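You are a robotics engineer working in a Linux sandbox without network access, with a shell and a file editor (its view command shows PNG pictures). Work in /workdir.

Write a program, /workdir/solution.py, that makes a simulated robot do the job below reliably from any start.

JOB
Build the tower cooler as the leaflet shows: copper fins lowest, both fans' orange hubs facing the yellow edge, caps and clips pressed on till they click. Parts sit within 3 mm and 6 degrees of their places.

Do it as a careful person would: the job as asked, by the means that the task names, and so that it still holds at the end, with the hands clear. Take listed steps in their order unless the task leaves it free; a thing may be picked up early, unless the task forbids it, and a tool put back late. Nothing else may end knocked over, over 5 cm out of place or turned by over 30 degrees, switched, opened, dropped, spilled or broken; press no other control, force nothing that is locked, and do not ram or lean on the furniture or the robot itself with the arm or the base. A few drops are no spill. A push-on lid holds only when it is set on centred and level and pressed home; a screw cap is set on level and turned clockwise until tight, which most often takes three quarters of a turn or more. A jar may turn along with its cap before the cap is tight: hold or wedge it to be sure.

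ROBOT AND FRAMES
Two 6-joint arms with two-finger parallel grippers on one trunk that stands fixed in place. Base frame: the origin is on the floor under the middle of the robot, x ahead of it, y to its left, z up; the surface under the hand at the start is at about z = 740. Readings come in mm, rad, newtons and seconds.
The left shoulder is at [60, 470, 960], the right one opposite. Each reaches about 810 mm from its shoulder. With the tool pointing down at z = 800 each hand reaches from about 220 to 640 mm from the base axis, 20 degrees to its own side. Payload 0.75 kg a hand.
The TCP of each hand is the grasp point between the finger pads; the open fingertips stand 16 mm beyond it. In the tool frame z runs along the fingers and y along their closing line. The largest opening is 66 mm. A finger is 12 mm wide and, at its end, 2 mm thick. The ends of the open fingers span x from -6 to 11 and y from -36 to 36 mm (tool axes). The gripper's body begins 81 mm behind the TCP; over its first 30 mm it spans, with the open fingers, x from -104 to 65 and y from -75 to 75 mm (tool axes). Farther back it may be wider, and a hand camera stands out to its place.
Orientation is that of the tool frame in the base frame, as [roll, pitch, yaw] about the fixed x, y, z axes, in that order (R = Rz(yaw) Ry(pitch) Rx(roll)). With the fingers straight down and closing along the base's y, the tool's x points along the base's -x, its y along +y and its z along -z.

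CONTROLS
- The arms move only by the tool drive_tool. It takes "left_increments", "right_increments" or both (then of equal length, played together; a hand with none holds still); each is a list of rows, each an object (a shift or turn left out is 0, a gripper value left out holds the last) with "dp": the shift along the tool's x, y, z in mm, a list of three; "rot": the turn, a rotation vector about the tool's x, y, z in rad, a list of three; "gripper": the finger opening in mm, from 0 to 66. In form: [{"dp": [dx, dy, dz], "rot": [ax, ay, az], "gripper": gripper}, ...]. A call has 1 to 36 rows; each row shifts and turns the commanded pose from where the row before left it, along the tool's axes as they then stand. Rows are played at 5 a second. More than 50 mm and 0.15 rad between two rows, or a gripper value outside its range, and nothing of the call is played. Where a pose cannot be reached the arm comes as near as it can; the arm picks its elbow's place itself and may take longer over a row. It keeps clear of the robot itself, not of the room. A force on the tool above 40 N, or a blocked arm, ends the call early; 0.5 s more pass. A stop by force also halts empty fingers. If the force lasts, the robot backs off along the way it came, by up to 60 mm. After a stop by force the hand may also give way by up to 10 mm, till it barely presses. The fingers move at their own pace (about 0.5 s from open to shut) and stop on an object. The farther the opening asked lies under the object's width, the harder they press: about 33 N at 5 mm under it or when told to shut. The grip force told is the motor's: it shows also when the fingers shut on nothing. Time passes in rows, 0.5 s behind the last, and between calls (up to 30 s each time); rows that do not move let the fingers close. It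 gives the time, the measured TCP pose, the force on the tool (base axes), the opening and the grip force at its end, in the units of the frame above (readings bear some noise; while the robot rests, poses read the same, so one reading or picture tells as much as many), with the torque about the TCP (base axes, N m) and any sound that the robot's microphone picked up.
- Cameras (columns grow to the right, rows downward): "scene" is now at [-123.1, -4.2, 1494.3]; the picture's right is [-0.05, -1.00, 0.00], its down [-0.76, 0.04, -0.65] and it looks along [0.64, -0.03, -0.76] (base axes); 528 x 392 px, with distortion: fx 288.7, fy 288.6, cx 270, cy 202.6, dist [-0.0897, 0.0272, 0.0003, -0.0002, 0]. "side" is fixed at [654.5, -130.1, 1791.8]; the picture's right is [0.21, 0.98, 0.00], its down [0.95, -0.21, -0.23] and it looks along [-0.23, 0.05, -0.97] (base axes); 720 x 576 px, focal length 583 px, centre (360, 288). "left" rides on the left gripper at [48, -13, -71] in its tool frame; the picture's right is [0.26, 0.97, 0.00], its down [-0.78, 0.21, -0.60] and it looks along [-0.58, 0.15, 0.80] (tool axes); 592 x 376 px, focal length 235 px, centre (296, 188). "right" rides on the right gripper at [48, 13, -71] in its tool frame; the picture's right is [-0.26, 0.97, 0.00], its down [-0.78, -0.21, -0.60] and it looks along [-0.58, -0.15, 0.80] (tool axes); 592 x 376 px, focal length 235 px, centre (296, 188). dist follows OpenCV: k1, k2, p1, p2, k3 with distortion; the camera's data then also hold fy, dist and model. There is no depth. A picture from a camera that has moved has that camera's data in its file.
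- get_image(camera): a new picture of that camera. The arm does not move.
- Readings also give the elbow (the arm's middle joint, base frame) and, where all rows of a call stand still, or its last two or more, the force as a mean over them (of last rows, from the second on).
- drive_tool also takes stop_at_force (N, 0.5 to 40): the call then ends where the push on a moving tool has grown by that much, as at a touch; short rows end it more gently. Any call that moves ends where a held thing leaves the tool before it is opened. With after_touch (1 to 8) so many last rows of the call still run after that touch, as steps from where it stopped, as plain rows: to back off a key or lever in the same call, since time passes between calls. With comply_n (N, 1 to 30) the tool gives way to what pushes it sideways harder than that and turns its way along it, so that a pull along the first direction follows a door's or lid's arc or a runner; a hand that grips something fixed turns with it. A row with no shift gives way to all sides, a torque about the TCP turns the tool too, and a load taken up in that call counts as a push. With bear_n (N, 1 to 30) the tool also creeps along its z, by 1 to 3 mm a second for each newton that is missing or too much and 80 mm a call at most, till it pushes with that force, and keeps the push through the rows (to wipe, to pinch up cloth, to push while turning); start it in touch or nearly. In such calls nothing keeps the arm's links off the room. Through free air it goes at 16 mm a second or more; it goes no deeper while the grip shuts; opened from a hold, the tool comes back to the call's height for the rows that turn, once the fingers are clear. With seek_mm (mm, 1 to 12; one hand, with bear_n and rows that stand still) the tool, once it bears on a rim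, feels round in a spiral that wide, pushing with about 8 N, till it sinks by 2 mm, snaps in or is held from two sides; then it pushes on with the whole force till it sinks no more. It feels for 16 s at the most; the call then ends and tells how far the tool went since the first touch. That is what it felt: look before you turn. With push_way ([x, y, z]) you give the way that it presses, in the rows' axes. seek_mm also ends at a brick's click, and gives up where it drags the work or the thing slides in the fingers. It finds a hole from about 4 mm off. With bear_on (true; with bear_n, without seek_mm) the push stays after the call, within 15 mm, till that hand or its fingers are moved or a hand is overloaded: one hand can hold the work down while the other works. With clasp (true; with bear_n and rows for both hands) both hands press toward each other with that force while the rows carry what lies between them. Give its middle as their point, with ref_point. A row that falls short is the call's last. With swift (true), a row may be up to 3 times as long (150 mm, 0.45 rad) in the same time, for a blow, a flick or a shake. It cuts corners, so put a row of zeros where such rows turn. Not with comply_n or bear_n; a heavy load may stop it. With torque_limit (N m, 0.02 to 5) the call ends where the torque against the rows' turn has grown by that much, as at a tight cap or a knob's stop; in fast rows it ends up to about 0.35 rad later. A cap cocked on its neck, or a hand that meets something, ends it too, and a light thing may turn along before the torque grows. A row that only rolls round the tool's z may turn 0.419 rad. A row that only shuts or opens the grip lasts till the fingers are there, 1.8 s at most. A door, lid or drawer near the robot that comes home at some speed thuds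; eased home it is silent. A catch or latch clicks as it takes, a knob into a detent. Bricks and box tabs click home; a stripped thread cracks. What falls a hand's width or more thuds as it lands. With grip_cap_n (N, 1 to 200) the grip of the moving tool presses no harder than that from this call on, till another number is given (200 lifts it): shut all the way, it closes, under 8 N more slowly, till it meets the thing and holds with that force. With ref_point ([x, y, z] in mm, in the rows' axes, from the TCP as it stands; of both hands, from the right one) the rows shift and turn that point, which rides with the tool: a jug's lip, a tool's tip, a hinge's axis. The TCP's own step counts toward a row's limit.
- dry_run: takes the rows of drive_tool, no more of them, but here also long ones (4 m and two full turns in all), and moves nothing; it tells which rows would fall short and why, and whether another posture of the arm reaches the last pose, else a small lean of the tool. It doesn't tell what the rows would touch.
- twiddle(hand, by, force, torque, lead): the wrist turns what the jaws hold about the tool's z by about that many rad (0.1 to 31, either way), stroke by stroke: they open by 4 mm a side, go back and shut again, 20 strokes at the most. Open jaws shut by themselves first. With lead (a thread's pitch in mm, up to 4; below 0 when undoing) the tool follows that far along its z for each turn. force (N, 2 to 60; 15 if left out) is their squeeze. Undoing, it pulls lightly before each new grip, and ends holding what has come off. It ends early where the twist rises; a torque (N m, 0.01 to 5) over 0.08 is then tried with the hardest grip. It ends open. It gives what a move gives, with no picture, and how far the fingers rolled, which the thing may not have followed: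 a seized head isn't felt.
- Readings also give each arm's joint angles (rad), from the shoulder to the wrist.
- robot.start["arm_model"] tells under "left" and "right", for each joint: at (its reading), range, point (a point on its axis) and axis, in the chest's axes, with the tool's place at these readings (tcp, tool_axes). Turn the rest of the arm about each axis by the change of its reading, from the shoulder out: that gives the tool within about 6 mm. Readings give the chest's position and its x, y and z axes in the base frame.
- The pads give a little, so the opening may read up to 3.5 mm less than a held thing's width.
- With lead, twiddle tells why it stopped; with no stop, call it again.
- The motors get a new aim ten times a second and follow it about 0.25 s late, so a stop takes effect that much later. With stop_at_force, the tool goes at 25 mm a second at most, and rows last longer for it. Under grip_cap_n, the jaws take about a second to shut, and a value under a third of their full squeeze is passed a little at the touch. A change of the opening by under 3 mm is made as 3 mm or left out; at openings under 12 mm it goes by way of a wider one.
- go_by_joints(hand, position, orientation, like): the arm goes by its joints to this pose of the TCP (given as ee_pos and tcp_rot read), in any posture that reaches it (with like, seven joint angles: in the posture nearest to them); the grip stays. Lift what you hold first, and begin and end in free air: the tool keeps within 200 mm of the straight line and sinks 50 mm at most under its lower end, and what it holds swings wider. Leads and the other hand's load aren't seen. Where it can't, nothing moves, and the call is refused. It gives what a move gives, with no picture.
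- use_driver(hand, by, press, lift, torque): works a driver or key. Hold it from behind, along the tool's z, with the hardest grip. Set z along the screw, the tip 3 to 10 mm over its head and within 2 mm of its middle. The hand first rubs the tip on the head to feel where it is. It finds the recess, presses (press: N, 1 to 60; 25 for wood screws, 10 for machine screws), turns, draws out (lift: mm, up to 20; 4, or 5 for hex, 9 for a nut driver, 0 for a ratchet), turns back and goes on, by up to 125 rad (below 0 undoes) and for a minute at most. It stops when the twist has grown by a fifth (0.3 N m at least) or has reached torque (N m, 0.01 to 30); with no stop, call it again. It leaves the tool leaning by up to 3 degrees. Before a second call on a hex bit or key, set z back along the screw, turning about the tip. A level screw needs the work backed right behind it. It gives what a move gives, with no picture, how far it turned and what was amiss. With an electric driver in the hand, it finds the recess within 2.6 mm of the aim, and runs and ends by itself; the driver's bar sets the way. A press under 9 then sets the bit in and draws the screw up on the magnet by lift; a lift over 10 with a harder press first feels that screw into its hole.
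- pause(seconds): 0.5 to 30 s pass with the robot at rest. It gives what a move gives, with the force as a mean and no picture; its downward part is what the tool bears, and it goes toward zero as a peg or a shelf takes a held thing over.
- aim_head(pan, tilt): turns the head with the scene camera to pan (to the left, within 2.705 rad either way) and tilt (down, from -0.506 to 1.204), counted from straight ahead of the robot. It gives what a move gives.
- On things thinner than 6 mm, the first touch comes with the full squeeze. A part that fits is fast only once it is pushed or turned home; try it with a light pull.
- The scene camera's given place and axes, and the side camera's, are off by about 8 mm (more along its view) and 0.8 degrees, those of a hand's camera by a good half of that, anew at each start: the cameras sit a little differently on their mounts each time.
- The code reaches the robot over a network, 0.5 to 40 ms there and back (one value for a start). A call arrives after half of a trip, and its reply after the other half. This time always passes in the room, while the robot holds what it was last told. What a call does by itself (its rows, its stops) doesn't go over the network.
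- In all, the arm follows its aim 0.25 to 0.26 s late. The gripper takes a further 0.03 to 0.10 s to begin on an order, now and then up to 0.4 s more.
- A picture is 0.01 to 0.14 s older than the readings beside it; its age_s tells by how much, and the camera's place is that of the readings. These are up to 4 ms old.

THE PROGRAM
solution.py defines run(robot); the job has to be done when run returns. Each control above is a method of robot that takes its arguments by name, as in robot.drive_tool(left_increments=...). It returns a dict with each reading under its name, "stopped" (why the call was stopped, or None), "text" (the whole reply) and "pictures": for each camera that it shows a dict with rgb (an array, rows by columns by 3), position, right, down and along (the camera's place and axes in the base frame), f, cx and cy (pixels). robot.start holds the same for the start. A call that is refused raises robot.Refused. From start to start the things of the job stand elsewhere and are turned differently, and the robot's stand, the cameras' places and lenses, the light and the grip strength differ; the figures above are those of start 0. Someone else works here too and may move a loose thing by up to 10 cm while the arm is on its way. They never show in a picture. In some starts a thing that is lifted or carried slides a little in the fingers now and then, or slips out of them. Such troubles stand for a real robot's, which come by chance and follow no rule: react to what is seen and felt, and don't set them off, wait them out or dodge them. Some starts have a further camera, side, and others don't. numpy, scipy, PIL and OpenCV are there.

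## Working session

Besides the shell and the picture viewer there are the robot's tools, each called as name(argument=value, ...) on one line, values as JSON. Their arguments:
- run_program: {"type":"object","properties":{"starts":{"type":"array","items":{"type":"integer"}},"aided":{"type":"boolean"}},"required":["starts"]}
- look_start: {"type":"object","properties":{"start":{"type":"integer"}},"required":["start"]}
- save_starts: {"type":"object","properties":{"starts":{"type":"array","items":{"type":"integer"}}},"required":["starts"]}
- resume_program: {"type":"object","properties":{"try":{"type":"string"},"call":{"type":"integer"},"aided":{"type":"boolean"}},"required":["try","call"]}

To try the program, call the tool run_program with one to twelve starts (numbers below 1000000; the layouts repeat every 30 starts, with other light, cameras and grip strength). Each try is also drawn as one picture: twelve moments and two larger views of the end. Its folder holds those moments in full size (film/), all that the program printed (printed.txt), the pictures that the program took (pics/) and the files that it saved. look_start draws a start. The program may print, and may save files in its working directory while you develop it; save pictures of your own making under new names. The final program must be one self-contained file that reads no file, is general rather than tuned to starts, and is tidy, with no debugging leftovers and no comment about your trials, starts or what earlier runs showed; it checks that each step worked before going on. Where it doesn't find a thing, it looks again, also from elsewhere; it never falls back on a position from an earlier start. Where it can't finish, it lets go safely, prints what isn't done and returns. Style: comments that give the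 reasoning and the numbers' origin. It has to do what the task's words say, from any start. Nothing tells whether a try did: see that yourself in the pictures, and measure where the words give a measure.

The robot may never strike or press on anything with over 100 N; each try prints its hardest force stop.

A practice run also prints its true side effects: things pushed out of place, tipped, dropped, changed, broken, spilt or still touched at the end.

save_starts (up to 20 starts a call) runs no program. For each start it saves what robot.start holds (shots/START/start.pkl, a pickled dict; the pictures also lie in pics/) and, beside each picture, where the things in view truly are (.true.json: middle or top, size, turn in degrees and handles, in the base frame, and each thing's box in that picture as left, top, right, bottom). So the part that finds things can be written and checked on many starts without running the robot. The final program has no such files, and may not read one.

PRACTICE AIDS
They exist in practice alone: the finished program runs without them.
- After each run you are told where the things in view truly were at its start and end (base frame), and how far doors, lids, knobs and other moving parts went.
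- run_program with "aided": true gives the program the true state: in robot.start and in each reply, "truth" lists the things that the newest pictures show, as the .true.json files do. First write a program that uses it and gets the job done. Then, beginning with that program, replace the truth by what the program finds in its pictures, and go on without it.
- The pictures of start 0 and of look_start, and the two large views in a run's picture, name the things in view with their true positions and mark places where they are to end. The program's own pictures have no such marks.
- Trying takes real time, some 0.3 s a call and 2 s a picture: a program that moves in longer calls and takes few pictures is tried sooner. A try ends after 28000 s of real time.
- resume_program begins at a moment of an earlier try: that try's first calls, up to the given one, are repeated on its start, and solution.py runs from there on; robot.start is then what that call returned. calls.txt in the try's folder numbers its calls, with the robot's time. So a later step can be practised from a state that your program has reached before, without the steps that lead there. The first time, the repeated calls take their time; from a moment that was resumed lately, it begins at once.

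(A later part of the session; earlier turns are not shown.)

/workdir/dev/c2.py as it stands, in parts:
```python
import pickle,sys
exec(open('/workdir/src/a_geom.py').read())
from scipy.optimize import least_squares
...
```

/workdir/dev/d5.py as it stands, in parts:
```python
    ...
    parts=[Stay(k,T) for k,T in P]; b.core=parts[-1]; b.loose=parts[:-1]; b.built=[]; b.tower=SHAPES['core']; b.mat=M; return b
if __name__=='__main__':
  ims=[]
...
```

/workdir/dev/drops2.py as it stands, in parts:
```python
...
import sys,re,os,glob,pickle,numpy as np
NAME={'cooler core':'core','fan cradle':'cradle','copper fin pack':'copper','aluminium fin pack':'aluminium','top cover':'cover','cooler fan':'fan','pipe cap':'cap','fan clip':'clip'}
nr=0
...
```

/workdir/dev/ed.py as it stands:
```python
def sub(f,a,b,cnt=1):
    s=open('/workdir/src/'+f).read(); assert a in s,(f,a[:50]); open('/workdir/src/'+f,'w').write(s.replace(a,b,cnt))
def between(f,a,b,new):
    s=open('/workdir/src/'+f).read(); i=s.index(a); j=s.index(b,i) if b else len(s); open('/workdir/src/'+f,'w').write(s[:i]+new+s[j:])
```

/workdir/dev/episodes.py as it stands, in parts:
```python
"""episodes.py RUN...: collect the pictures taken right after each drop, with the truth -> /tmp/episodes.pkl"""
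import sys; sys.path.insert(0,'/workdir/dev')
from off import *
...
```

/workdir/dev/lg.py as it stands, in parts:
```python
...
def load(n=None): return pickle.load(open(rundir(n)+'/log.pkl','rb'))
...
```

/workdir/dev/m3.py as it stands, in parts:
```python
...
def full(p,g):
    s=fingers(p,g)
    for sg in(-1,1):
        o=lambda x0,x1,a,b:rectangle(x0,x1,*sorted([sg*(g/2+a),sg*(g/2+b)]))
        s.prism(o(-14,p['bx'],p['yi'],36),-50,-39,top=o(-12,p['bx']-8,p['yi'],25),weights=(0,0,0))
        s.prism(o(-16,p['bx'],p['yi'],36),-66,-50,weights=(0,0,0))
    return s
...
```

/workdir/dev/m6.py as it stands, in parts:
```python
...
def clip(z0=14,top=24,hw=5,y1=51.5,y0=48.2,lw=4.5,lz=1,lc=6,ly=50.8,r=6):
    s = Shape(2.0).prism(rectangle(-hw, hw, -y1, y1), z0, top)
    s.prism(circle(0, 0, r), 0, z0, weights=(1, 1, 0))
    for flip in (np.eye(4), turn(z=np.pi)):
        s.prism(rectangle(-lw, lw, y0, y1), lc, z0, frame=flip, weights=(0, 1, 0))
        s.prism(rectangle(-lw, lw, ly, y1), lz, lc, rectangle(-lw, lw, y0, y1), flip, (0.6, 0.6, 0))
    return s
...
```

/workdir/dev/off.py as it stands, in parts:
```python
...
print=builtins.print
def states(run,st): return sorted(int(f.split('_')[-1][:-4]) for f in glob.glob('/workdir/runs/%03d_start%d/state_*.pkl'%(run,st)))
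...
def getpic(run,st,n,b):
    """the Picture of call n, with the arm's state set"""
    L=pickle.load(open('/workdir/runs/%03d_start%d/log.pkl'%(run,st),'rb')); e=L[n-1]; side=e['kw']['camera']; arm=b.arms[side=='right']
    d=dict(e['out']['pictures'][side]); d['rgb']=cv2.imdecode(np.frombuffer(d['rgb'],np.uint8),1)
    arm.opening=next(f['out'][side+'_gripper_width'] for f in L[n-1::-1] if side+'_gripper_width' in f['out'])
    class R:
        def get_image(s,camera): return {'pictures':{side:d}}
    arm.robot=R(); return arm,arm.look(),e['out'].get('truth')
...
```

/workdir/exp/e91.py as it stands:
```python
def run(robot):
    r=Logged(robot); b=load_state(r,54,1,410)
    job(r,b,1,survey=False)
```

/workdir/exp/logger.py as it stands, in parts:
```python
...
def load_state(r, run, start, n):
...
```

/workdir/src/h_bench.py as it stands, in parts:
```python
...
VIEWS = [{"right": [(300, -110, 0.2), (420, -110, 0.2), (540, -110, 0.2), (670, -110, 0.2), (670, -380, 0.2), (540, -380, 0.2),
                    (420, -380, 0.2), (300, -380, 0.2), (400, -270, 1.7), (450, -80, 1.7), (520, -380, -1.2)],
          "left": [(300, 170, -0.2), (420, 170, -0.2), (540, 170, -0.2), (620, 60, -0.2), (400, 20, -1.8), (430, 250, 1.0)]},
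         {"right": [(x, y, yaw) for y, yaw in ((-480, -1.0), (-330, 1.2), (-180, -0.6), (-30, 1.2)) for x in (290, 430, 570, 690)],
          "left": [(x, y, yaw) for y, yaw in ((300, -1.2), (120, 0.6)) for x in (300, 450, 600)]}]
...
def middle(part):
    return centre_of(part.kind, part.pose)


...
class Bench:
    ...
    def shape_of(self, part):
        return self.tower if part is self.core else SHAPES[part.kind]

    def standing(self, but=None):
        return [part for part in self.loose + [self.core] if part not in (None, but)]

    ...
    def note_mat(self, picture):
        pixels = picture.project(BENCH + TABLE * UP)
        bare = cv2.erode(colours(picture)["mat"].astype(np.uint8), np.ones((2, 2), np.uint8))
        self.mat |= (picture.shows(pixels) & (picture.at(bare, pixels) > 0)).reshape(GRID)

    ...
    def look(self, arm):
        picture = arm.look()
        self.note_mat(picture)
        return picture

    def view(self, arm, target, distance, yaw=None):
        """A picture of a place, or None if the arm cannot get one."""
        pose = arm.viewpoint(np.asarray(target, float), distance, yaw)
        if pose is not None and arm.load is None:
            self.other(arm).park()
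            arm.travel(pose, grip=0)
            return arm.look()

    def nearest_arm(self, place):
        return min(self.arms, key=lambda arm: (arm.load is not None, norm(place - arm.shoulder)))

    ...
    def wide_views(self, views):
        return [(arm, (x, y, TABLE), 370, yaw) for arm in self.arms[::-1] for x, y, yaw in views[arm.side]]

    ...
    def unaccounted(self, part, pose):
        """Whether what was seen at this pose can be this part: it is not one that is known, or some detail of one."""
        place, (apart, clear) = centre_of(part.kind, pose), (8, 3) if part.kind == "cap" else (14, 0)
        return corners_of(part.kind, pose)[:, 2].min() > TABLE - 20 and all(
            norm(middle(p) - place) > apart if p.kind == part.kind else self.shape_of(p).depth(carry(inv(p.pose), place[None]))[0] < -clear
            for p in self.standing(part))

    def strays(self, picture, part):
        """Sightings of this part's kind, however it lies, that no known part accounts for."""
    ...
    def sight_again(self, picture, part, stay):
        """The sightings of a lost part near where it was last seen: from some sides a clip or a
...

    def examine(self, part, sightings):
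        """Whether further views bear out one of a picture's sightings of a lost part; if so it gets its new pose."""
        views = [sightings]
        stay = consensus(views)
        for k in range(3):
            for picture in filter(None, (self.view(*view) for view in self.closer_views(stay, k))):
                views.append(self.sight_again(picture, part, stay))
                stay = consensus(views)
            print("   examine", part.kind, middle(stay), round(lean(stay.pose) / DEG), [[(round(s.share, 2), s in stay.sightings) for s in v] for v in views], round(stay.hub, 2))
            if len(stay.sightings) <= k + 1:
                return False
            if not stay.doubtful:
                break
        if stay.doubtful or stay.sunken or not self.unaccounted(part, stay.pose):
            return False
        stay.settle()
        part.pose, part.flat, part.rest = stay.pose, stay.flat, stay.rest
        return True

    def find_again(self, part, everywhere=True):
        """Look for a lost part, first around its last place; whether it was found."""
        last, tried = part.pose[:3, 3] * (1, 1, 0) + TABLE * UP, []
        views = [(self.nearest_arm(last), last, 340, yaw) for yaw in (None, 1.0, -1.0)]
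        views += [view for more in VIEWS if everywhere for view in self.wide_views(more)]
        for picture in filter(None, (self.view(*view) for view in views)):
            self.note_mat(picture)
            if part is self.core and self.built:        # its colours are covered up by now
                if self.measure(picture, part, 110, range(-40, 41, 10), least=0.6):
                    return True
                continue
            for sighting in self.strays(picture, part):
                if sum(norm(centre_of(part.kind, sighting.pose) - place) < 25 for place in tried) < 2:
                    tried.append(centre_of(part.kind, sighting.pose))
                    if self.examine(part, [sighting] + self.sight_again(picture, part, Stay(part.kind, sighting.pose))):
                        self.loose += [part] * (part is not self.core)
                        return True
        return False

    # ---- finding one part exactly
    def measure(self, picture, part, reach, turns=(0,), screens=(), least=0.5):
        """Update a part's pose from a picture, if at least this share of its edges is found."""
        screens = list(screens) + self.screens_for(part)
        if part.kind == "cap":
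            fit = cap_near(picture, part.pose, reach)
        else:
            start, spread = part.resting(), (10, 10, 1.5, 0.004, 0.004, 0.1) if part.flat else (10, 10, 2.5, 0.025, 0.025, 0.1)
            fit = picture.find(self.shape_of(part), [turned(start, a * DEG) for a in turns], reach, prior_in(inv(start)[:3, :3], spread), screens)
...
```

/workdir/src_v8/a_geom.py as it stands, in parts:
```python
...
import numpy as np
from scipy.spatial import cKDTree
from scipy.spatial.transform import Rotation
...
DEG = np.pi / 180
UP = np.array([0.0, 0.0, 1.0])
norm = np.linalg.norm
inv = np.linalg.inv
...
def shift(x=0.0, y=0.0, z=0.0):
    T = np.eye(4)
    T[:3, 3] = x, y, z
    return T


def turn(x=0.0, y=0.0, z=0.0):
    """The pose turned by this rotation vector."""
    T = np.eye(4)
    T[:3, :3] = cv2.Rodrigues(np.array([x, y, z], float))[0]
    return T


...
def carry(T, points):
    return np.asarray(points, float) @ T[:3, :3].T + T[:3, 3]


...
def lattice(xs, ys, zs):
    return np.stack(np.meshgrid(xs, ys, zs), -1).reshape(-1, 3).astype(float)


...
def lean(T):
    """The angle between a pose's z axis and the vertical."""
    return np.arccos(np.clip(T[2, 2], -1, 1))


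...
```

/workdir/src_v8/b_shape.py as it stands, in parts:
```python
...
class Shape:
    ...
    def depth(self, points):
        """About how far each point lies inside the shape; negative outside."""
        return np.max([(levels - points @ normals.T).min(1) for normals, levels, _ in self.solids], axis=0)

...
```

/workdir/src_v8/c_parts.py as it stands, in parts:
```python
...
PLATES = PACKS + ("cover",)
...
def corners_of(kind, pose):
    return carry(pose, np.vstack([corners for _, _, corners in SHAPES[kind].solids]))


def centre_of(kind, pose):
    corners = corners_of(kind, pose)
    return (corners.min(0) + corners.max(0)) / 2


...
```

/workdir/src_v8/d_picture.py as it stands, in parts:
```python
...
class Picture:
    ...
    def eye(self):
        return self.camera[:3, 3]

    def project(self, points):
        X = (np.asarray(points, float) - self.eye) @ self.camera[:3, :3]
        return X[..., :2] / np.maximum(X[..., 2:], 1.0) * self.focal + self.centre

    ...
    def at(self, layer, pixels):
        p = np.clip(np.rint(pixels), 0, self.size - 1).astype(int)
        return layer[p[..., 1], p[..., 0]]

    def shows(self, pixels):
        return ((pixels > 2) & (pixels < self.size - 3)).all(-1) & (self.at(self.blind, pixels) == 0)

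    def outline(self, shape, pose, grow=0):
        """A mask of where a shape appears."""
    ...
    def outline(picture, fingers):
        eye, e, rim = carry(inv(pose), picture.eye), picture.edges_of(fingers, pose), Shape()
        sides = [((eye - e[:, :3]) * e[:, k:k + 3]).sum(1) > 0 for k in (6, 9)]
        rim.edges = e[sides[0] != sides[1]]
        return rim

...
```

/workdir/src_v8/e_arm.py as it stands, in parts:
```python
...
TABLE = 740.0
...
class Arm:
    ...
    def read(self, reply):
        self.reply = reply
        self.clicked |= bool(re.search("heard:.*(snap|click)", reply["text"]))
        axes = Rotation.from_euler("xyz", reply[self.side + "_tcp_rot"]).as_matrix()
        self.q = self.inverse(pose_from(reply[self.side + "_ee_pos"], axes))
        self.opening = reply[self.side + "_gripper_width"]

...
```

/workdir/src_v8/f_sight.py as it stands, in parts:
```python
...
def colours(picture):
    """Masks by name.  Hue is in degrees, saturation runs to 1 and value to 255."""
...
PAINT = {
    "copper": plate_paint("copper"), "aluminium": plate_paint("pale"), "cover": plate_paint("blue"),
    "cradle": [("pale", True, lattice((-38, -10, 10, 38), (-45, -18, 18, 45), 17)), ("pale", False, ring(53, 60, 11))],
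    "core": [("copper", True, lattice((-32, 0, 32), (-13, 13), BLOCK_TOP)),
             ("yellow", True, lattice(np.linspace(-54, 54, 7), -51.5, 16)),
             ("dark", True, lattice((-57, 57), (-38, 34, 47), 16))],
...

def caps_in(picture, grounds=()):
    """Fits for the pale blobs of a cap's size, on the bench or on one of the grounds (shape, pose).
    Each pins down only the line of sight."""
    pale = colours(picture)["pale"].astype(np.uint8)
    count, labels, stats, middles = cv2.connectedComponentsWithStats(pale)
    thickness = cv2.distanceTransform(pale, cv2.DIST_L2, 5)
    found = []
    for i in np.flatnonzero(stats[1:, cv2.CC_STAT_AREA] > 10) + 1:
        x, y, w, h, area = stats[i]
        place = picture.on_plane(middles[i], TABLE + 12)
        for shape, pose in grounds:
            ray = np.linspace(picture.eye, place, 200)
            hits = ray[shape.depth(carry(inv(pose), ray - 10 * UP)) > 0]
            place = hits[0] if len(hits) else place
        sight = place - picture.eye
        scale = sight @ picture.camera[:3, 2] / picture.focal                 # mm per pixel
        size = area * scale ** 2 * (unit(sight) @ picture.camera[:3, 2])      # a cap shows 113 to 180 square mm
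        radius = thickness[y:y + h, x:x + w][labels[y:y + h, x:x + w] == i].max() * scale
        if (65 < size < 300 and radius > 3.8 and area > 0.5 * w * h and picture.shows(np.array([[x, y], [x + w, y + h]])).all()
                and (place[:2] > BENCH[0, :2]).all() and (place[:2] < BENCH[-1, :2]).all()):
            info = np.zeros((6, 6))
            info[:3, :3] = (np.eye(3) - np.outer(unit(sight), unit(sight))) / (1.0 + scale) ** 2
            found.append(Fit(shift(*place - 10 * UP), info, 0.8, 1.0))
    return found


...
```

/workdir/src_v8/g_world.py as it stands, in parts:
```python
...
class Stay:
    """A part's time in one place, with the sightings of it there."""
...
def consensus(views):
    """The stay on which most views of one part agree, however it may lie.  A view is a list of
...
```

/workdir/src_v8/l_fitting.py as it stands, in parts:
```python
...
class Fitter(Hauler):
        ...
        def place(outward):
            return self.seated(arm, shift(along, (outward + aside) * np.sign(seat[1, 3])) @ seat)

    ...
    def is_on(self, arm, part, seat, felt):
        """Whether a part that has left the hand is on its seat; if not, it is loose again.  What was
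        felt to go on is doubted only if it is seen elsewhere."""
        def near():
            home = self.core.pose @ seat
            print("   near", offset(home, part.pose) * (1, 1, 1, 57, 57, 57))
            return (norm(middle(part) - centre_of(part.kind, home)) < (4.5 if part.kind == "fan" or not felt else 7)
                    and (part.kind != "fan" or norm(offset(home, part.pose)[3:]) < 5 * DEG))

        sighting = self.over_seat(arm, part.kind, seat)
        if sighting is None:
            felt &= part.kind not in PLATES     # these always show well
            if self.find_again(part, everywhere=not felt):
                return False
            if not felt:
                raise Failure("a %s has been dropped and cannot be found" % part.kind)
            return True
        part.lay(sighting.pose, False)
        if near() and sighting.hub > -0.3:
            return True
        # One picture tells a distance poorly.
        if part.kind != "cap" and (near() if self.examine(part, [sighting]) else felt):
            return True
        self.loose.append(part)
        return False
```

```bash
cd /workdir && cat > dev/carve.py <<'E'
import sys; sys.path.insert(0,'/workdir/dev')
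from off import *
from scipy import ndimage
def carved(pictures, kind, place, others):
    low, size, colour = np.r_[place[:2] - 180, TABLE - 12], (61, 61, 34), PAINT[kind][0][0]
    points, votes = low + 6.0 * np.indices(size).reshape(3, -1).T, 0
    for picture in pictures:
        pixels, masks = picture.project(points), colours(picture)
        known = np.bitwise_or.reduce([picture.outline(shape, pose, 2) for shape, pose in others])
        vote = np.where(masks[colour], 1 - 0.6 * known, np.where(masks["mat"], -2, known - 1.0))
        votes = votes + picture.shows(pixels) * picture.at(vote, pixels)
    votes = np.clip(votes / len(pictures), -0.5, 1)
    votes[points[:, 2] < TABLE - 3] = -0.5
    for shape, pose in others:
        near = np.flatnonzero(norm(points[:, :2] - pose[:2, 3], axis=1) < 90)
        if len(near): votes[near[shape.depth(carry(inv(pose), points[near])) > 2]] = -0.5
    votes = votes.reshape(size)
    corners, centre = corners_of(kind, np.eye(4)), centre_of(kind, np.eye(4))
    half = np.ptp(corners, axis=0) / 2
    thin = half.argmin()
    inside = lattice(*(np.linspace(-1, 1, 2 if k == thin else 5) * (0.5 if k == thin else 0.88) * half[k] for k in range(3)))
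    if kind == 'clip': inside = PAINT[kind][0][2] - centre
    outside = lattice(*([0] if k == thin else np.linspace(-1, 1, 5) * (half[k] + 9) for k in range(3)))
    outside = outside[(np.abs(outside) > half).any(1)]
    first = {0: turn(y=np.pi / 2), 1: turn(x=np.pi / 2), 2: np.eye(4)}[thin]
    turns = np.array([turn(z=a * DEG) @ turn(x=b * DEG) @ turn(z=c * DEG) @ first for a, b, c in lattice(np.arange(0, 360, 15), np.arange(0, 91, 15), np.arange(0, 360 if kind == 'clip' else 180, 15)) if b or not a])
    marks, weights = np.vstack([inside, outside]), np.r_[np.full(len(inside), 1 / len(inside)), np.full(len(outside), -0.5 / len(outside))]
    steps = np.rint(np.einsum('tij,pj->tpi', turns[:, :3, :3], marks) / 6).astype(int)
    padded = np.pad(votes, 16, constant_values=-0.5); strides = np.array(padded.strides) // padded.itemsize
    smooth, found = ndimage.gaussian_filter(np.maximum(votes, 0), 2), []
    for _ in range(3):
        peak = np.array(np.unravel_index(smooth.argmax(), size))
        smooth[tuple(slice(max(k - 5, 0), k + 6) for k in peak)] = 0
        for cell in np.clip(peak + lattice(*[range(-2, 3)] * 3).astype(int), 0, np.subtract(size, 1)):
            scores = padded.ravel()[(steps + cell + 16) @ strides] @ weights
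            for k in np.argsort(-scores)[:3]:
                found.append((scores[k], shift(*low + 6 * cell) @ turns[k] @ shift(*-centre)))
    found.sort(key=lambda item: -item[0]); kept = []
    for score, pose in found:
        if len(kept) < 5 and all(np.abs(np.abs(carry(inv(other) @ pose, inside + centre) - centre) - np.abs(inside)).max() > 14 for _, other in kept):
            kept.append((score, pose))
    return kept
def picture_of(b,side,op,d):
    arm=b.arms[side=='right']; d=dict(d); d['rgb']=cv2.imdecode(np.frombuffer(d['rgb'],np.uint8),1); arm.opening=op
    class R:
        def get_image(s,camera): return {'pictures':{side:d}}
    arm.robot=R(); return arm.look()
def setup(e):
    b=load_state(None,e['run'],e['st'],e['state']); kind=e['kind']; T=list(e['truth'].values())
    core=[t for t in T if t['name']=='cooler core']
    if core and norm(np.array(core[-1]['centre'][:2])-b.core.pose[:2,3])>12:
        later=[k for k in states(e['run'],e['st']) if k>e['n']]
        b2=load_state(None,e['run'],e['st'],later[0])
        if norm(np.array(core[-1]['centre'][:2])-b2.core.pose[:2,3])>12: return None
        b.core=b2.core
    b.loose=[p for p in b.loose if not p.kind==kind or any(NAME.get(t['name'])==p.kind and norm(t['centre']-middle(p))<14 for t in T)]
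    known=[middle(p) for p in b.loose if p.kind==kind]+[centre_of(k,b.core.pose@s) for k,s in b.built if k==kind]
    cand=[t for t in T if NAME.get(t['name'])==kind and all(norm(t['centre']-m)>(14 if t['centre'][2]<775 or kind not in PLATES else 6) for m in known)]
    pics=[picture_of(b,*p[1:]) for p in e['pics']]
    if not cand: return None
    return b,pics,cand[-1]
if __name__=='__main__':
    E=pickle.load(open('/tmp/episodes.pkl','rb')); res=collections.defaultdict(list)
    for i,e in list(enumerate(E))[int(sys.argv[1])::int(sys.argv[2])]:
        s=setup(e)
        if not s: continue
        b,pics,t=s; kind=e['kind']; c=np.array(t['centre']); pics=pics[:3]
        if sum(p.shows(p.project(c)) for p in pics)<2: continue
        t0=time.process_time(); part=Stay(kind,shift(*c+(40,-30,0)))
        kept=carved(pics,kind,part.pose[:3,3],[(b.shape_of(p),p.pose) for p in b.standing()]); t1=time.process_time()-t0
        stays=[]
        for score,pose in kept[:4]:
            views=[b.sight_again(p,part,Stay(kind,pose)) for p in pics]
            if any(views): stays.append(consensus(views))
        best=max(stays,key=lambda s:sum(x.merit for x in s.sightings),default=None)
        def tl(a): return min(a,180-a) if kind!='fan' else 0
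        ok=best is not None and norm(middle(best)-c)<10 and abs(tl(lean(best.pose)/DEG)-tl(t['tilt']))<10
        res[kind].append(ok)
        print(i,e['run'],e['st'],e['n'],kind,c.astype(int).tolist(),t['tilt'],'| d',[int(norm(centre_of(kind,p)-c)) for _,p in kept],'sc %.2f'%kept[0][0],'|','OK ' if ok else 'BAD',best and (int(norm(middle(best)-c)),round(lean(best.pose)/DEG),len(best.sightings),round(best.evidence,2)),'%.1f %.0fs'%(t1,time.process_time()-t0),flush=True)
    print({k:(sum(v),len(v)) for k,v in res.items()})
E
(timeout 560 python dev/carve.py 0 2 > /tmp/c0.txt 2>&1 &) ; timeout 560 python dev/carve.py 1 2 > /tmp/c1.txt 2>&1; sleep 10; cat /tmp/c0.txt /tmp/c1.txt | sed 's/np.float64//g' | sort -k5,5 -s | cut -c1-130 | head -100
```

```text
{'copper': (np.int64(3), 3), 'clip': (np.int64(6), 6), 'fan': (np.int64(8), 13), 'aluminium': (np.int64(3), 5), 'cradle': (np.int6
{'copper': (np.int64(7), 7), 'fan': (np.int64(7), 11), 'clip': (np.int64(4), 5), 'aluminium': (np.int64(3), 5), 'cover': (np.int64
12 48 21 456 aluminium [343, -5, 814] 0 | d [28, 34, 28, 29, 31] sc 0.51 | BAD None 1.1 6s
38 48 27 452 aluminium [347, 153, 758] 11 | d [7, 4, 8, 12, 12] sc 1.12 | OK  (2, 9, 3, 0.99) 0.6 2s
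44 48 29 294 aluminium [328, 211, 758] 8 | d [6, 22, 2, 6, 6] sc 1.06 | OK  (3, 9, 3, 1.08) 0.6 2s
66 51 2 363 aluminium [478, 169, 749] 7 | d [5, 9, 7, 16, 15] sc 1.24 | OK  (2, 6, 3, 1.1) 0.8 2s
96 51 8 509 aluminium [310, -42, 822] 0 | d [161, 164, 158, 160, 165] sc 0.64 | BAD None 1.0 5s
13 48 21 496 aluminium [343, -5, 814] 0 | d [28, 34, 29, 28, 48] sc 0.50 | BAD None 0.7 5s
55 51 1 330 aluminium [383, 83, 756] 17 | d [28, 20, 20, 24, 8] sc 1.00 | BAD None 0.9 4s
85 51 5 313 aluminium [472, 260, 759] 0 | d [10, 7, 17, 11, 20] sc 1.08 | OK  (1, 2, 3, 0.92) 0.6 2s
99 51 9 293 aluminium [416, 146, 758] 8 | d [13, 6, 2, 2, 2] sc 1.04 | OK  (3, 9, 3, 1.06) 0.7 2s
105 53 51 344 aluminium [512, 270, 759] 1 | d [7, 8, 7, 13, 17] sc 1.02 | OK  (8, 4, 3, 1.11) 0.7 2s
8 48 20 805 clip [321, -295, 746] 96 | d [2, 6, 29, 9, 25] sc 1.25 | OK  (2, 98, 3, 1.15) 0.6 3s
30 48 24 900 clip [450, -257, 754] 96 | d [4, 8, 9, 9, 5] sc 1.22 | OK  (1, 96, 2, 0.67) 0.6 3s
62 51 1 897 clip [302, -235, 754] 96 | d [2, 2, 2, 4, 16] sc 1.18 | OK  (1, 91, 3, 0.96) 0.6 3s
76 51 3 953 clip [417, -82, 746] 96 | d [4, 7, 18, 9, 42] sc 1.18 | OK  (4, 92, 3, 0.84) 0.9 4s
80 51 4 651 clip [469, -168, 746] 90 | d [156, 156, 144, 146, 150] sc 0.98 | BAD (154, 92, 2, 0.38) 0.7 3s
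3 48 17 671 clip [349, -203, 750] 90 | d [10, 10, 14, 7, 14] sc 1.14 | OK  (5, 91, 3, 0.93) 0.6 2s
33 48 25 769 clip [373, -200, 754] 96 | d [11, 8, 12, 17, 8] sc 1.15 | OK  (6, 90, 3, 1.0) 0.6 2s
37 48 26 704 clip [423, -145, 746] 96 | d [6, 6, 8, 8, 6] sc 1.15 | OK  (4, 86, 2, 0.68) 0.6 3s
87 51 5 688 clip [408, -74, 746] 96 | d [18, 1, 11, 6, 9] sc 1.18 | OK  (1, 92, 3, 0.9) 0.7 5s
93 51 7 763 clip [581, -183, 746] 96 | d [19, 25, 1, 11, 4] sc 1.25 | OK  (1, 92, 3, 0.95) 0.6 3s
101 51 9 720 clip [542, -102, 746] 96 | d [17, 12, 15, 6, 9] sc 1.25 | OK  (6, 93, 3, 0.95) 0.6 3s
0 48 17 221 copper [535, 231, 759] 1 | d [6, 6, 4, 7, 12] sc 1.11 | OK  (4, 2, 3, 1.18) 0.7 2s
22 48 23 349 copper [403, 121, 757] 15 | d [4, 10, 4, 8, 8] sc 1.07 | OK  (6, 15, 3, 1.13) 0.7 3s
28 48 24 368 copper [377, 186, 759] 1 | d [8, 2, 8, 2, 6] sc 1.03 | OK  (2, 2, 3, 1.2) 0.8 3s
50 51 0 163 copper [445, 51, 753] 169 | d [13, 13, 10, 4, 6] sc 1.08 | OK  (5, 12, 3, 1.23) 0.8 3s
54 51 1 244 copper [293, -27, 744] 0 | d [14, 27, 8, 38, 39] sc 0.97 | OK  (1, 0, 3, 1.18) 0.7 3s
78 51 4 260 copper [402, 128, 759] 28 | d [7, 5, 6, 8, 7] sc 1.11 | OK  (6, 27, 3, 1.02) 0.8 5s
106 53 54 223 copper [460, 155, 759] 21 | d [8, 18, 12, 18, 11] sc 1.04 | OK  (2, 21, 3, 1.16) 0.7 2s
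1 48 17 239 copper [532, 230, 759] 1 | d [4, 8, 6, 17, 7] sc 1.13 | OK  (3, 2, 3, 1.16) 0.7 2s
41 48 28 308 copper [476, 179, 755] 30 | d [8, 3, 3, 3, 7] sc 1.11 | OK  (3, 29, 3, 1.04) 0.6 3s
53 51 1 227 copper [293, -25, 744] 0 | d [26, 20, 17, 14, 10] sc 0.97 | OK  (0, 0, 1, 0.4) 0.8 3s
18 48 22 495 cover [488, -26, 744] 0 | d [8, 10, 20, 15, 15] sc 1.11 | OK  (5, 0, 3, 1.23) 0.8 3s
34 48 26 232 cradle [583, -35, 751] 0 | d [8, 14, 18, 19, 18] sc 1.22 | OK  (6, 0, 3, 0.99) 0.6 5s
64 51 2 75 cradle [540, -135, 755] 6 | d [38, 18, 3, 23, 34] sc 0.87 | OK  (3, 5, 3, 1.0) 0.6 9s
70 51 3 119 cradle [360, -16, 751] 0 | d [6, 13, 9, 9, 10] sc 0.99 | OK  (3, 0, 3, 1.05) 1.0 4s
21 48 23 305 cradle [400, -143, 757] 7 | d [11, 14, 11, 26, 11] sc 1.11 | OK  (4, 7, 3, 1.01) 0.7 7s
43 48 29 78 cradle [373, -154, 751] 0 | d [13, 9, 10, 14, 19] sc 1.16 | OK  (4, 1, 3, 0.81) 0.7 15s
49 51 0 118 cradle [486, -202, 751] 0 | d [13, 7, 19, 25, 20] sc 0.98 | OK  (5, 0, 3, 1.05) 0.8 6s
69 51 3 66 cradle [361, -17, 751] 0 | d [10, 13, 4, 10, 26] sc 0.93 | OK  (4, 0, 3, 1.07) 0.9 4s
77 51 4 69 cradle [319, -164, 756] 5 | d [6, 6, 10, 10, 28] sc 1.07 | OK  (6, 5, 3, 0.82) 0.7 11s
2 48 17 614 fan [496, -349, 780] 180 | d [5, 5, 8, 8, 7] sc 1.05 | OK  (5, 180, 3, 0.87) 0.6 3s
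14 48 21 886 fan [562, -280, 780] 90 | d [12, 12, 12, 12, 7] sc 0.92 | OK  (8, 90, 3, 1.04) 0.7 3s
32 48 25 587 fan [306, 40, 780] 90 | d [8, 8, 12, 12, 13] sc 0.91 | OK  (5, 90, 3, 0.86) 0.8 3s
36 48 26 650 fan [566, -329, 780] 90 | d [10, 10, 11, 11, 12] sc 0.92 | OK  (5, 90, 2, 0.68) 0.5 2s
58 51 1 737 fan [356, -395, 780] 0 | d [7, 6, 149, 149, 154] sc 0.86 | OK  (1, 0, 3, 0.98) 0.5 3s
68 51 2 1039 fan [496, -637, 12] 90 | d [759, 759, 759, 759, 758] sc 0.09 | BAD (744, 132, 1, 0.15) 0.7 1s
74 51 3 829 fan [607, -194, 752] 90 | d [9, 9, 7, 19, 12] sc 1.09 | OK  (6, 90, 3, 1.13) 1.0 4s
82 51 4 739 fan [539, -286, 780] 90 | d [6, 6, 12, 12, 12] sc 0.94 | BAD (10, 90, 3, 1.0) 0.7 6s
86 51 5 598 fan [523, -172, 780] 0 | d [4, 4, 14, 14, 26] sc 0.91 | OK  (2, 180, 3, 0.79) 0.7 4s
92 51 7 663 fan [570, -347, 780] 90 | d [8, 8, 10, 10, 10] sc 0.81 | BAD (25, 70, 1, 0.28) 0.7 3s
100 51 9 565 fan [302, -375, 780] 90 | d [107, 107, 95, 95, 88] sc 0.74 | BAD (77, 166, 1, 0.23) 0.6 2s
7 48 20 653 fan [571, -286, 780] 0 | d [4, 4, 7, 7, 4] sc 0.99 | OK  (3, 180, 3, 0.97) 0.7 3s
23 48 23 762 fan [393, -142, 759] 100 | d [8, 8, 13, 13, 13] sc 0.71 | OK  (4, 90, 2, 0.71) 0.7 3s
39 48 27 797 fan [505, -192, 785] 8 | d [18, 18, 15, 15, 20] sc 0.87 | BAD (25, 158, 2, 0.49) 0.6 3s
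45 48 29 605 fan [465, -161, 780] 0 | d [4, 4, 7, 7, 6] sc 0.89 | OK  (4, 90, 2, 0.41) 0.7 3s
51 51 0 529 fan [583, -349, 780] 90 | d [12, 12, 8, 8, 5] sc 0.99 | BAD (11, 169, 1, 0.39) 0.9 3s
57 51 1 681 fan [345, -394, 752] 90 | d [24, 24, 19, 19, 35] sc 0.97 | OK  (0, 90, 2, 0.72) 0.9 4s
59 51 1 793 fan [524, -356, 758] 82 | d [24, 24, 8, 8, 13] sc 0.97 | OK  (1, 92, 3, 1.01) 0.8 4s
65 51 2 95 fan [301, -191, 780] 0 | d [5, 5, 4, 4, 7] sc 0.80 | OK  (2, 90, 3, 1.01) 0.9 4s
67 51 2 603 fan [496, -637, 12] 90 | d [761, 761, 761, 760, 765] sc 0.23 | BAD (760, 173, 1, 0.36) 0.7 2s
73 51 3 787 fan [608, -184, 758] 98 | d [16, 16, 6, 6, 13] sc 1.09 | OK  (6, 90, 3, 0.98) 0.8 2s
79 51 4 642 fan [502, -212, 761] 90 | d [24, 24, 27, 27, 16] sc 0.78 | BAD (13, 11, 1, 0.13) 0.7 4s
81 51 4 693 fan [517, -239, 752] 90 | d [8, 8, 13, 13, 25] sc 1.06 | OK  (9, 89, 3, 0.95) 0.6 5s
89 51 6 578 fan [435, -139, 780] 90 | d [124, 124, 126, 126, 113] sc 0.89 | BAD (148, 157, 1, 0.21) 0.7 3s
```

```bash
cd /workdir && head -20 src/a_geom.py && python - <<'E'
exec(open('/workdir/dev/ed.py').read())
sub('a_geom.py','from scipy.spatial','from scipy.ndimage import gaussian_filter\nfrom scipy.spatial')
sub('f_sight.py','''def caps_in(picture''','''def colour_votes(pictures, kind, points, others):
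    """For each point in space, from -0.5 to 1, how well the pictures agree that a part of this kind is there.
    Where one of the other things (shape, pose) appears, a picture says little."""
    votes = 0
    for picture in pictures:
        pixels, masks = picture.project(points), colours(picture)
        known = np.bitwise_or.reduce([picture.outline(shape, pose, 2) for shape, pose in others])
        vote = np.where(masks[PAINT[kind][0][0]], 1 - 0.6 * known, np.where(masks["mat"], -2, known - 1.0))
        votes = votes + picture.shows(pixels) * picture.at(vote, pixels) / len(pictures)
    votes[points[:, 2] < TABLE - 3] = -1
    for shape, pose in others:
        near = np.flatnonzero(norm(points[:, :2] - pose[:2, 3], axis=1) < 90)
        votes[near[shape.depth(carry(inv(pose), points[near])) > 2]] = -1
    return np.maximum(votes, -0.5)


def carved(pictures, kind, place, others):
    """A few poses within 180 mm of a place, at any slant, at which a part fills the space that has its colour in all
    the pictures, and has none of that space around its rim.  Space is cut into cubes of 6 mm for this."""
    low, size = np.r_[place[:2] - 180, TABLE - 12], np.array([61, 61, 34])
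    votes = colour_votes(pictures, kind, low + 6.0 * np.indices(size).reshape(3, -1).T, others).reshape(size)
    centre, half = centre_of(kind, np.eye(4)), np.ptp(corners_of(kind, np.eye(4)), axis=0) / 2
    thin, five = half.argmin(), np.linspace(-1, 1, 5)
    inside = PAINT[kind][0][2] - centre if kind == "clip" else half * lattice(*((-0.5, 0.5) if k == thin else 0.88 * five for k in range(3)))
    rim = lattice(*(0 if k == thin else five for k in range(3)))
    rim = (half + 9) * rim[np.abs(rim).max(1) == 1]
    weights = np.r_[np.full(len(inside), 1 / len(inside)), np.full(len(rim), -0.5 / len(rim))]
    flat, around = [turn(y=np.pi / 2), turn(x=np.pi / 2), np.eye(4)][thin], np.arange(0, 360, 15)
    turns = [turn(z=a * DEG) @ turn(x=b * DEG) @ turn(z=c * DEG) @ flat for a, b, c in lattice(around, around[:7], around) if b or not a]
    padded = np.pad(votes, 16, constant_values=-0.5)
    strides = np.array(padded.strides) // padded.itemsize
    steps = np.rint([carry(T, np.vstack([inside, rim])) / 6 for T in turns]).astype(int) @ strides
    density, found, kept = gaussian_filter(np.maximum(votes, 0), 2), [], []
    for _ in range(3):
        peak = np.unravel_index(density.argmax(), size)
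        density[tuple(slice(max(k - 5, 0), k + 6) for k in peak)] = 0
        for cell in np.clip(peak + lattice(*[range(-2, 3)] * 3).astype(int), 0, size - 1):
            scores = padded.ravel()[steps + (cell + 16) @ strides] @ weights
            found += [(scores[k], shift(*low + 6 * cell) @ turns[k]) for k in np.argsort(-scores)[:6]]
    for _, pose in sorted(found, key=lambda item: -item[0]):
        if len(kept) < 5 and all(cKDTree(carry(other, rim)).query(carry(pose, rim))[0].max() > 16 for other in kept):
            kept.append(pose)
    return [pose @ shift(*-centre) for pose in kept]


def caps_in(picture''')
sub('h_bench.py','''    def examine(self, part, sightings):
        """Whether further views bear out one of a picture's sightings of a lost part; if so it gets its new pose."""
        views = [sightings]
''','''    def examine(self, part, views):
        """Whether further views bear out these (lists of sightings) of a lost part; if so it gets its new pose."""
''')
between('h_bench.py','''    def find_again(''','''    # ---- finding one part exactly''','''    def look_for(self, part, views, tried):
        """Whether one of these views shows a lost part.  No place is tried more than twice."""
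        for picture in filter(None, (self.view(*view) for view in views)):
            self.note_mat(picture)
            if part is self.core and self.built:        # its colours are covered up by now
                if self.measure(picture, part, 110, range(-40, 41, 10), least=0.6):
                    return True
                continue
            for sighting in self.strays(picture, part):
                if sum(norm(centre_of(part.kind, sighting.pose) - place) < 25 for place in tried) < 2:
                    tried.append(centre_of(part.kind, sighting.pose))
                    if self.examine(part, [[sighting] + self.sight_again(picture, part, Stay(part.kind, sighting.pose))]):
                        return True
        return False

    def look_round(self, part, place):
        """Whether slanting views from all round a place, taken together, show a lost part.
        One picture alone seldom tells how something leans."""
        views = [(self.nearest_arm(place), place + side * carry(turn(z=yaw), (0, 130, 0)), 320, yaw) for yaw in (0.8, 0, -0.8) for side in (-1, 1)]
        pictures = list(filter(None, (self.view(*view) for view in views)))
        poses = carved(pictures, part.kind, place, [(self.shape_of(p), p.pose) for p in self.standing()]) if pictures else ()
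        options = [[self.sight_again(picture, part, Stay(part.kind, pose)) for picture in pictures] for pose in poses]
        options = [(consensus(views), views) for views in options if any(views)]
        options.sort(key=lambda option: -sum(s.merit for s in option[0].sightings))
        print("   round", [(middle(stay).round(), round(lean(stay.pose) / DEG), len(stay.sightings), round(stay.evidence, 2)) for stay, _ in options])
        return any(self.examine(part, views) for stay, views in options[:3] if len(stay.sightings) > 1 and self.unaccounted(part, stay.pose))

    def find_again(self, part, everywhere=True):
        """Look for a lost part, first around its last place; whether it was found."""
        last, tried = part.pose[:3, 3] * (1, 1, 0) + TABLE * UP, []
        found = (self.look_for(part, [(self.nearest_arm(last), last, 340, yaw) for yaw in (None, 1.0, -1.0)], tried)
                 or everywhere and (part.kind not in ("core", "cap") and self.look_round(part, last)
                                    or self.look_for(part, [view for views in VIEWS for view in self.wide_views(views)], tried)))
        self.loose += [part] * (found and part is not self.core)
        return found

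''')
sub('l_fitting.py','self.examine(part, [sighting])','self.examine(part, [[sighting]])')
E
grep -n "def depth" -A8 src/b_shape.py; ./mk.sh exp/e91.py
```

```text
import collections
import contextlib
import copy
import functools
import itertools
import re

import cv2
import numpy as np
from scipy.spatial import cKDTree
from scipy.spatial.transform import Rotation

# ======================================================================================
# Geometry.  Lengths are in mm, angles in rad, and a pose is a 4 x 4 matrix.
# ======================================================================================
DEG = np.pi / 180
UP = np.array([0.0, 0.0, 1.0])
norm = np.linalg.norm
inv = np.linalg.inv

82:    def depth(self, points):
83-        """About how far each point lies inside the shape; negative outside."""
84-        return np.max([(levels - points @ normals.T).min(1) for normals, levels, _ in self.solids], axis=0)
85-
86-    def seen_from(self, eye):
87-        e = self.edges
88-        front1 = ((eye - e[:, :3]) * e[:, 6:9]).sum(1) > 0
89-        front2 = ((eye - e[:, :3]) * e[:, 9:12]).sum(1) > 0
90-        e = e[(front1 != front2) | (front1 & (e[:, 12] > 0))]
```

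resume_program(try="054_start1", call=410, aided=true)

```text
start 1: the program ran to its end; ended at 1402 s after 192 calls; force stops 0; side effects: none; picture: runs/056_start1/film.png
truly, at the start (base frame, mm): cooler core middle [597.0, -41.0, 796.0], turned 175.0 degrees; fan cradle middle [335.0, -31.0, 751.0], turned 8.0 degrees; copper fin pack middle [442.0, 138.0, 759.0], turned -76.0 degrees; copper fin pack middle [489.0, 261.0, 759.0], turned -76.0 degrees; aluminium fin pack middle [343.0, 225.0, 759.0], turned -76.0 degrees; aluminium fin pack middle [515.0, 156.0, 759.0], turned -76.0 degrees; aluminium fin pack middle [369.0, 120.0, 759.0], turned -76.0 degrees; aluminium fin pack middle [416.0, 243.0, 759.0], turned -76.0 degrees; top cover middle [463.0, 16.0, 744.0], turned 15.0 degrees; cooler fan middle [469.0, -147.0, 780.0], turned -164.0 degrees; cooler fan middle [338.0, -442.0, 780.0], turned -17.0 degrees; pipe cap middle [590.0, -176.0, 746.0], turned -111.0 degrees; pipe cap middle [558.0, -265.0, 746.0], turned 145.0 degrees; pipe cap middle [497.0, -221.0, 746.0], turned -50.0 degrees; pipe cap middle [660.0, -212.0, 746.0], turned 79.0 degrees; fan clip middle [313.0, -286.0, 754.0], turned 38.0 degrees
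truly, at the end (base frame, mm): cooler core middle [364.0, -4.0, 796.0], turned -161.0 degrees; fan cradle middle [364.0, -5.0, 779.0], turned 19.0 degrees; copper fin pack middle [442.0, 138.0, 759.0], turned -76.0 degrees; copper fin pack middle [489.0, 261.0, 759.0], turned -76.0 degrees; aluminium fin pack middle [343.0, 225.0, 759.0], turned -76.0 degrees; aluminium fin pack middle [515.0, 156.0, 759.0], turned -76.0 degrees; aluminium fin pack middle [369.0, 120.0, 759.0], turned -76.0 degrees; aluminium fin pack middle [416.0, 243.0, 759.0], turned -76.0 degrees; top cover middle [511.0, -331.0, 744.0], turned 20.0 degrees; cooler fan middle [462.0, -240.0, 780.0], turned -60.0 degrees; cooler fan middle [338.0, -442.0, 780.0], turned -17.0 degrees; pipe cap middle [590.0, -176.0, 746.0], turned -111.0 degrees; pipe cap middle [558.0, -265.0, 746.0], turned 145.0 degrees; pipe cap middle [497.0, -221.0, 746.0], turned -50.0 degrees; pipe cap middle [660.0, -212.0, 746.0], turned 79.0 degrees; fan clip middle [313.0, -286.0, 754.0], turned 38.0 degrees
482 Once more, as the right arm stopped in row 14 (right hand): the force on the tool changed 
516 Once more, as the right arm stopped in row 16 (right hand): the force on the tool changed 
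568 Once more, as the right arm stopped in row 7 (right hand): the force on the tool changed b
602 built 1 cpu 264
```

```bash
cd /workdir; ls; wc -l src/*.py; grep -n "print(" src/*.py | cut -c1-220
```

```text
__pycache__
dev
exp
mk.sh
pics
runs
shots
solution.py
src
src_v1
src_v2
src_v3
src_v4
src_v5
src_v6
src_v7
src_v8
start0
v
    89 src/a_geom.py
    93 src/b_shape.py
   149 src/c_parts.py
   201 src/d_picture.py
   265 src/e_arm.py
   292 src/f_sight.py
   180 src/g_world.py
   289 src/h_bench.py
   346 src/i_plan.py
   341 src/j_skills.py
   151 src/k_site.py
   253 src/l_fitting.py
   111 src/m_job.py
    11 src/z_run.py
  2771 total
src/d_picture.py:198:        print("   mount", round(fit.share, 2), offset(np.eye(4), pose) * (1, 1, 1, 57, 57, 57))
src/f_sight.py:276:    print("   heights", [round(fit.share, 2) for fit in fits], round(place[2] - TABLE - 6))
src/h_bench.py:19:def footprint(kind, pose, margin=0.0):
src/h_bench.py:38:                taken |= footprint(part.kind, part.pose, 20 if kind == "fan" and part.kind in PACKS else 0)
src/h_bench.py:74:        under = footprint(part.kind, part.pose, 12 if part.kind == "fan" else 8)
src/h_bench.py:75:        around = footprint(part.kind, part.pose, 20) & ~under
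src/h_bench.py:77:            around &= ~footprint(other.kind, other.pose, 8)
src/h_bench.py:149:            print("   survey", part.kind, part.pose[:3, 3], round(lean(part.pose) / DEG), round(part.evidence, 2), round(part.hub, 2))
src/h_bench.py:151:            if part.kind == "cap" and any(p.kind == "cover" and footprint(p.kind, p.pose)[cells(middle(part))] for p in parts):
src/h_bench.py:229:            print("   examine", part.kind, middle(stay), round(lean(stay.pose) / DEG), [[(round(s.share, 2), s in stay.sightings) for s in v] for v in views], round(stay.hub, 2))
src/h_bench.py:264:        print("   round", [(middle(stay).round(), round(lean(stay.pose) / DEG), len(stay.sightings), round(stay.evidence, 2)) for stay, _ in options])
src/h_bench.py:285:        print("   measure", part.kind, round(fit.share, 2), round(fit.seen), offset(part.pose, fit.pose) * (1, 1, 1, 57, 57, 57),
src/i_plan.py:309:            bare |= footprint(part.kind, part.pose, 12 if part.kind in ("fan", "core") else 8)
src/i_plan.py:312:                bare &= ~footprint(part.kind, part.pose, 12 if part.kind in ("fan", "core") else 0)
src/j_skills.py:18:        print("   load", kind, round(fit.share, 2), round(fit.seen), offset(arm.grasp, inv(tool) @ fit.pose) * (1, 1, 1, 57, 57, 57))
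src/j_skills.py:28:                print("   LOAD", kind, round(fit.share, 2), round(fit.seen), offset(arm.grasp, inv(tool) @ fit.pose) * (1, 1, 1, 57, 57, 57))
src/j_skills.py:59:        print("   pick", part.kind, arm.side, "pitch %.0f skew %.0f" % (grip.pitch / DEG, grip.skew / DEG), "miss", miss[:3], "width", arm.opening, grip.hold.width, arm.reply[arm.side + "_grasp_force"]
src/j_skills.py:101:        print("   put miss", miss)
src/j_skills.py:103:            self.mat &= ~footprint(part.kind, goal, 12)
src/j_skills.py:119:            self.set_aside(hindrances[0], reserved | footprint(way.part.kind, way.part.pose, 30), depth + 1)
src/j_skills.py:161:        print("   push along", way.part.kind, offset(way.part.pose, way.goal) * (1, 1, 1, 57, 57, 57))
src/j_skills.py:195:        print("   roll up", arm.side, edge[:3, 3], heading(edge) / DEG, hands[0][:3, 2], round(way.cost))
src/j_skills.py:207:            print("   rolled", arm.opening, arm.reply[arm.side + "_force"], arm.reply[arm.side + "_grasp_force"])
src/j_skills.py:210:                print("   rolled", arm.opening, arm.reply[arm.side + "_force"], arm.reply[arm.side + "_grasp_force"], (arm.pose - edge @ stage[-1])[:3, 3])
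src/j_skills.py:214:            print("   tipped", (arm.pose - edge @ hands[-1])[:3, 3])
src/j_skills.py:314:        print("   meeting", giver.side, pose[:3, 3], heading(pose) / DEG, lean(pose) / DEG)
src/j_skills.py:324:            print("   sees", round(fit.share, 2), round(fit.seen), offset(pose, fit.pose) * (1, 1, 1, 57, 57, 57))
src/j_skills.py:333:        print("   took", miss * (1, 1, 1, 57, 57, 57), taker.opening)
src/k_site.py:40:        marks = sum(footprint(p.kind, p.pose, 24 if p.kind == "fan" else 16) * (1 << k) for k, p in enumerate(movable)) + np.zeros(GRID, int)
src/k_site.py:78:        print("route %.0f -> %.0f" % (node(*key(start))[2], best[0]), [(a.side[0], p[:2].round()) for a, p, _ in best[1]])
src/k_site.py:86:                swept = swept | footprint("core", shift(*place - places[0]) @ self.core.pose, 12)
src/k_site.py:93:        self.mat |= footprint("core", core.pose, 12)
src/k_site.py:111:        print("   hauled", round(distance), slid.round(), "lift %.0f" % lift, "width", arm.opening)
src/k_site.py:129:            blockers = [p for p in self.loose if p.kind not in PACKS and (footprint(p.kind, p.pose) & swept).any()]
src/k_site.py:142:                print("no grip on the core")
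src/l_fitting.py:32:                print("   vantage %.2f" % np.sqrt(doubt), offset(T, pose)[:3])
src/l_fitting.py:60:        print("   hover h", height, "miss", miss - entry * UP)
src/l_fitting.py:65:        print("   sinks to %.1f: %.1f" % (height, self.height_over(arm, T)), (offset(T, arm.pose) * (1, 1, 0, 57, 57, 57))[[0, 1, 3, 4, 5]], arm.clicked)
src/l_fitting.py:92:            print("   stir %.1f -> %.1f" % (before, self.height_over(arm, T)), (arm.pose - T)[:2, 3], arm.reply[arm.side + "_force"], arm.clicked)
src/l_fitting.py:105:        print("   hop %.1f" % now, (inv(self.core.pose) @ arm.pose @ arm.grasp)[:2, 3], arm.reply[arm.side + "_force"])
src/l_fitting.py:140:            print("   push", force, (arm.pose - T)[:3, 3], arm.reply[arm.side + "_force"], arm.opening, arm.clicked)
src/l_fitting.py:183:        print("   tug", rise, arm.opening, arm.reply[arm.side + "_force"])
src/l_fitting.py:224:            print("   over_seat", kind, round(fit.share, 2), round(fit.seen), fits.index(fit), offset(home, fit.pose) * (1, 1, 1, 57, 57, 57))
src/l_fitting.py:234:            print("   near", offset(home, part.pose) * (1, 1, 1, 57, 57, 57))
src/m_job.py:59:        unsure = sum((footprint(part.kind, part.pose, 100) for part in self.lost), NOWHERE)
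src/m_job.py:104:                print("Once more, as %s." % trouble)
src/z_run.py:9:            print("Stopped, as %s." % failure)
src/z_run.py:11:    print("Not put on: %s." % ", ".join(left) if left else "The cooler is built.")
```

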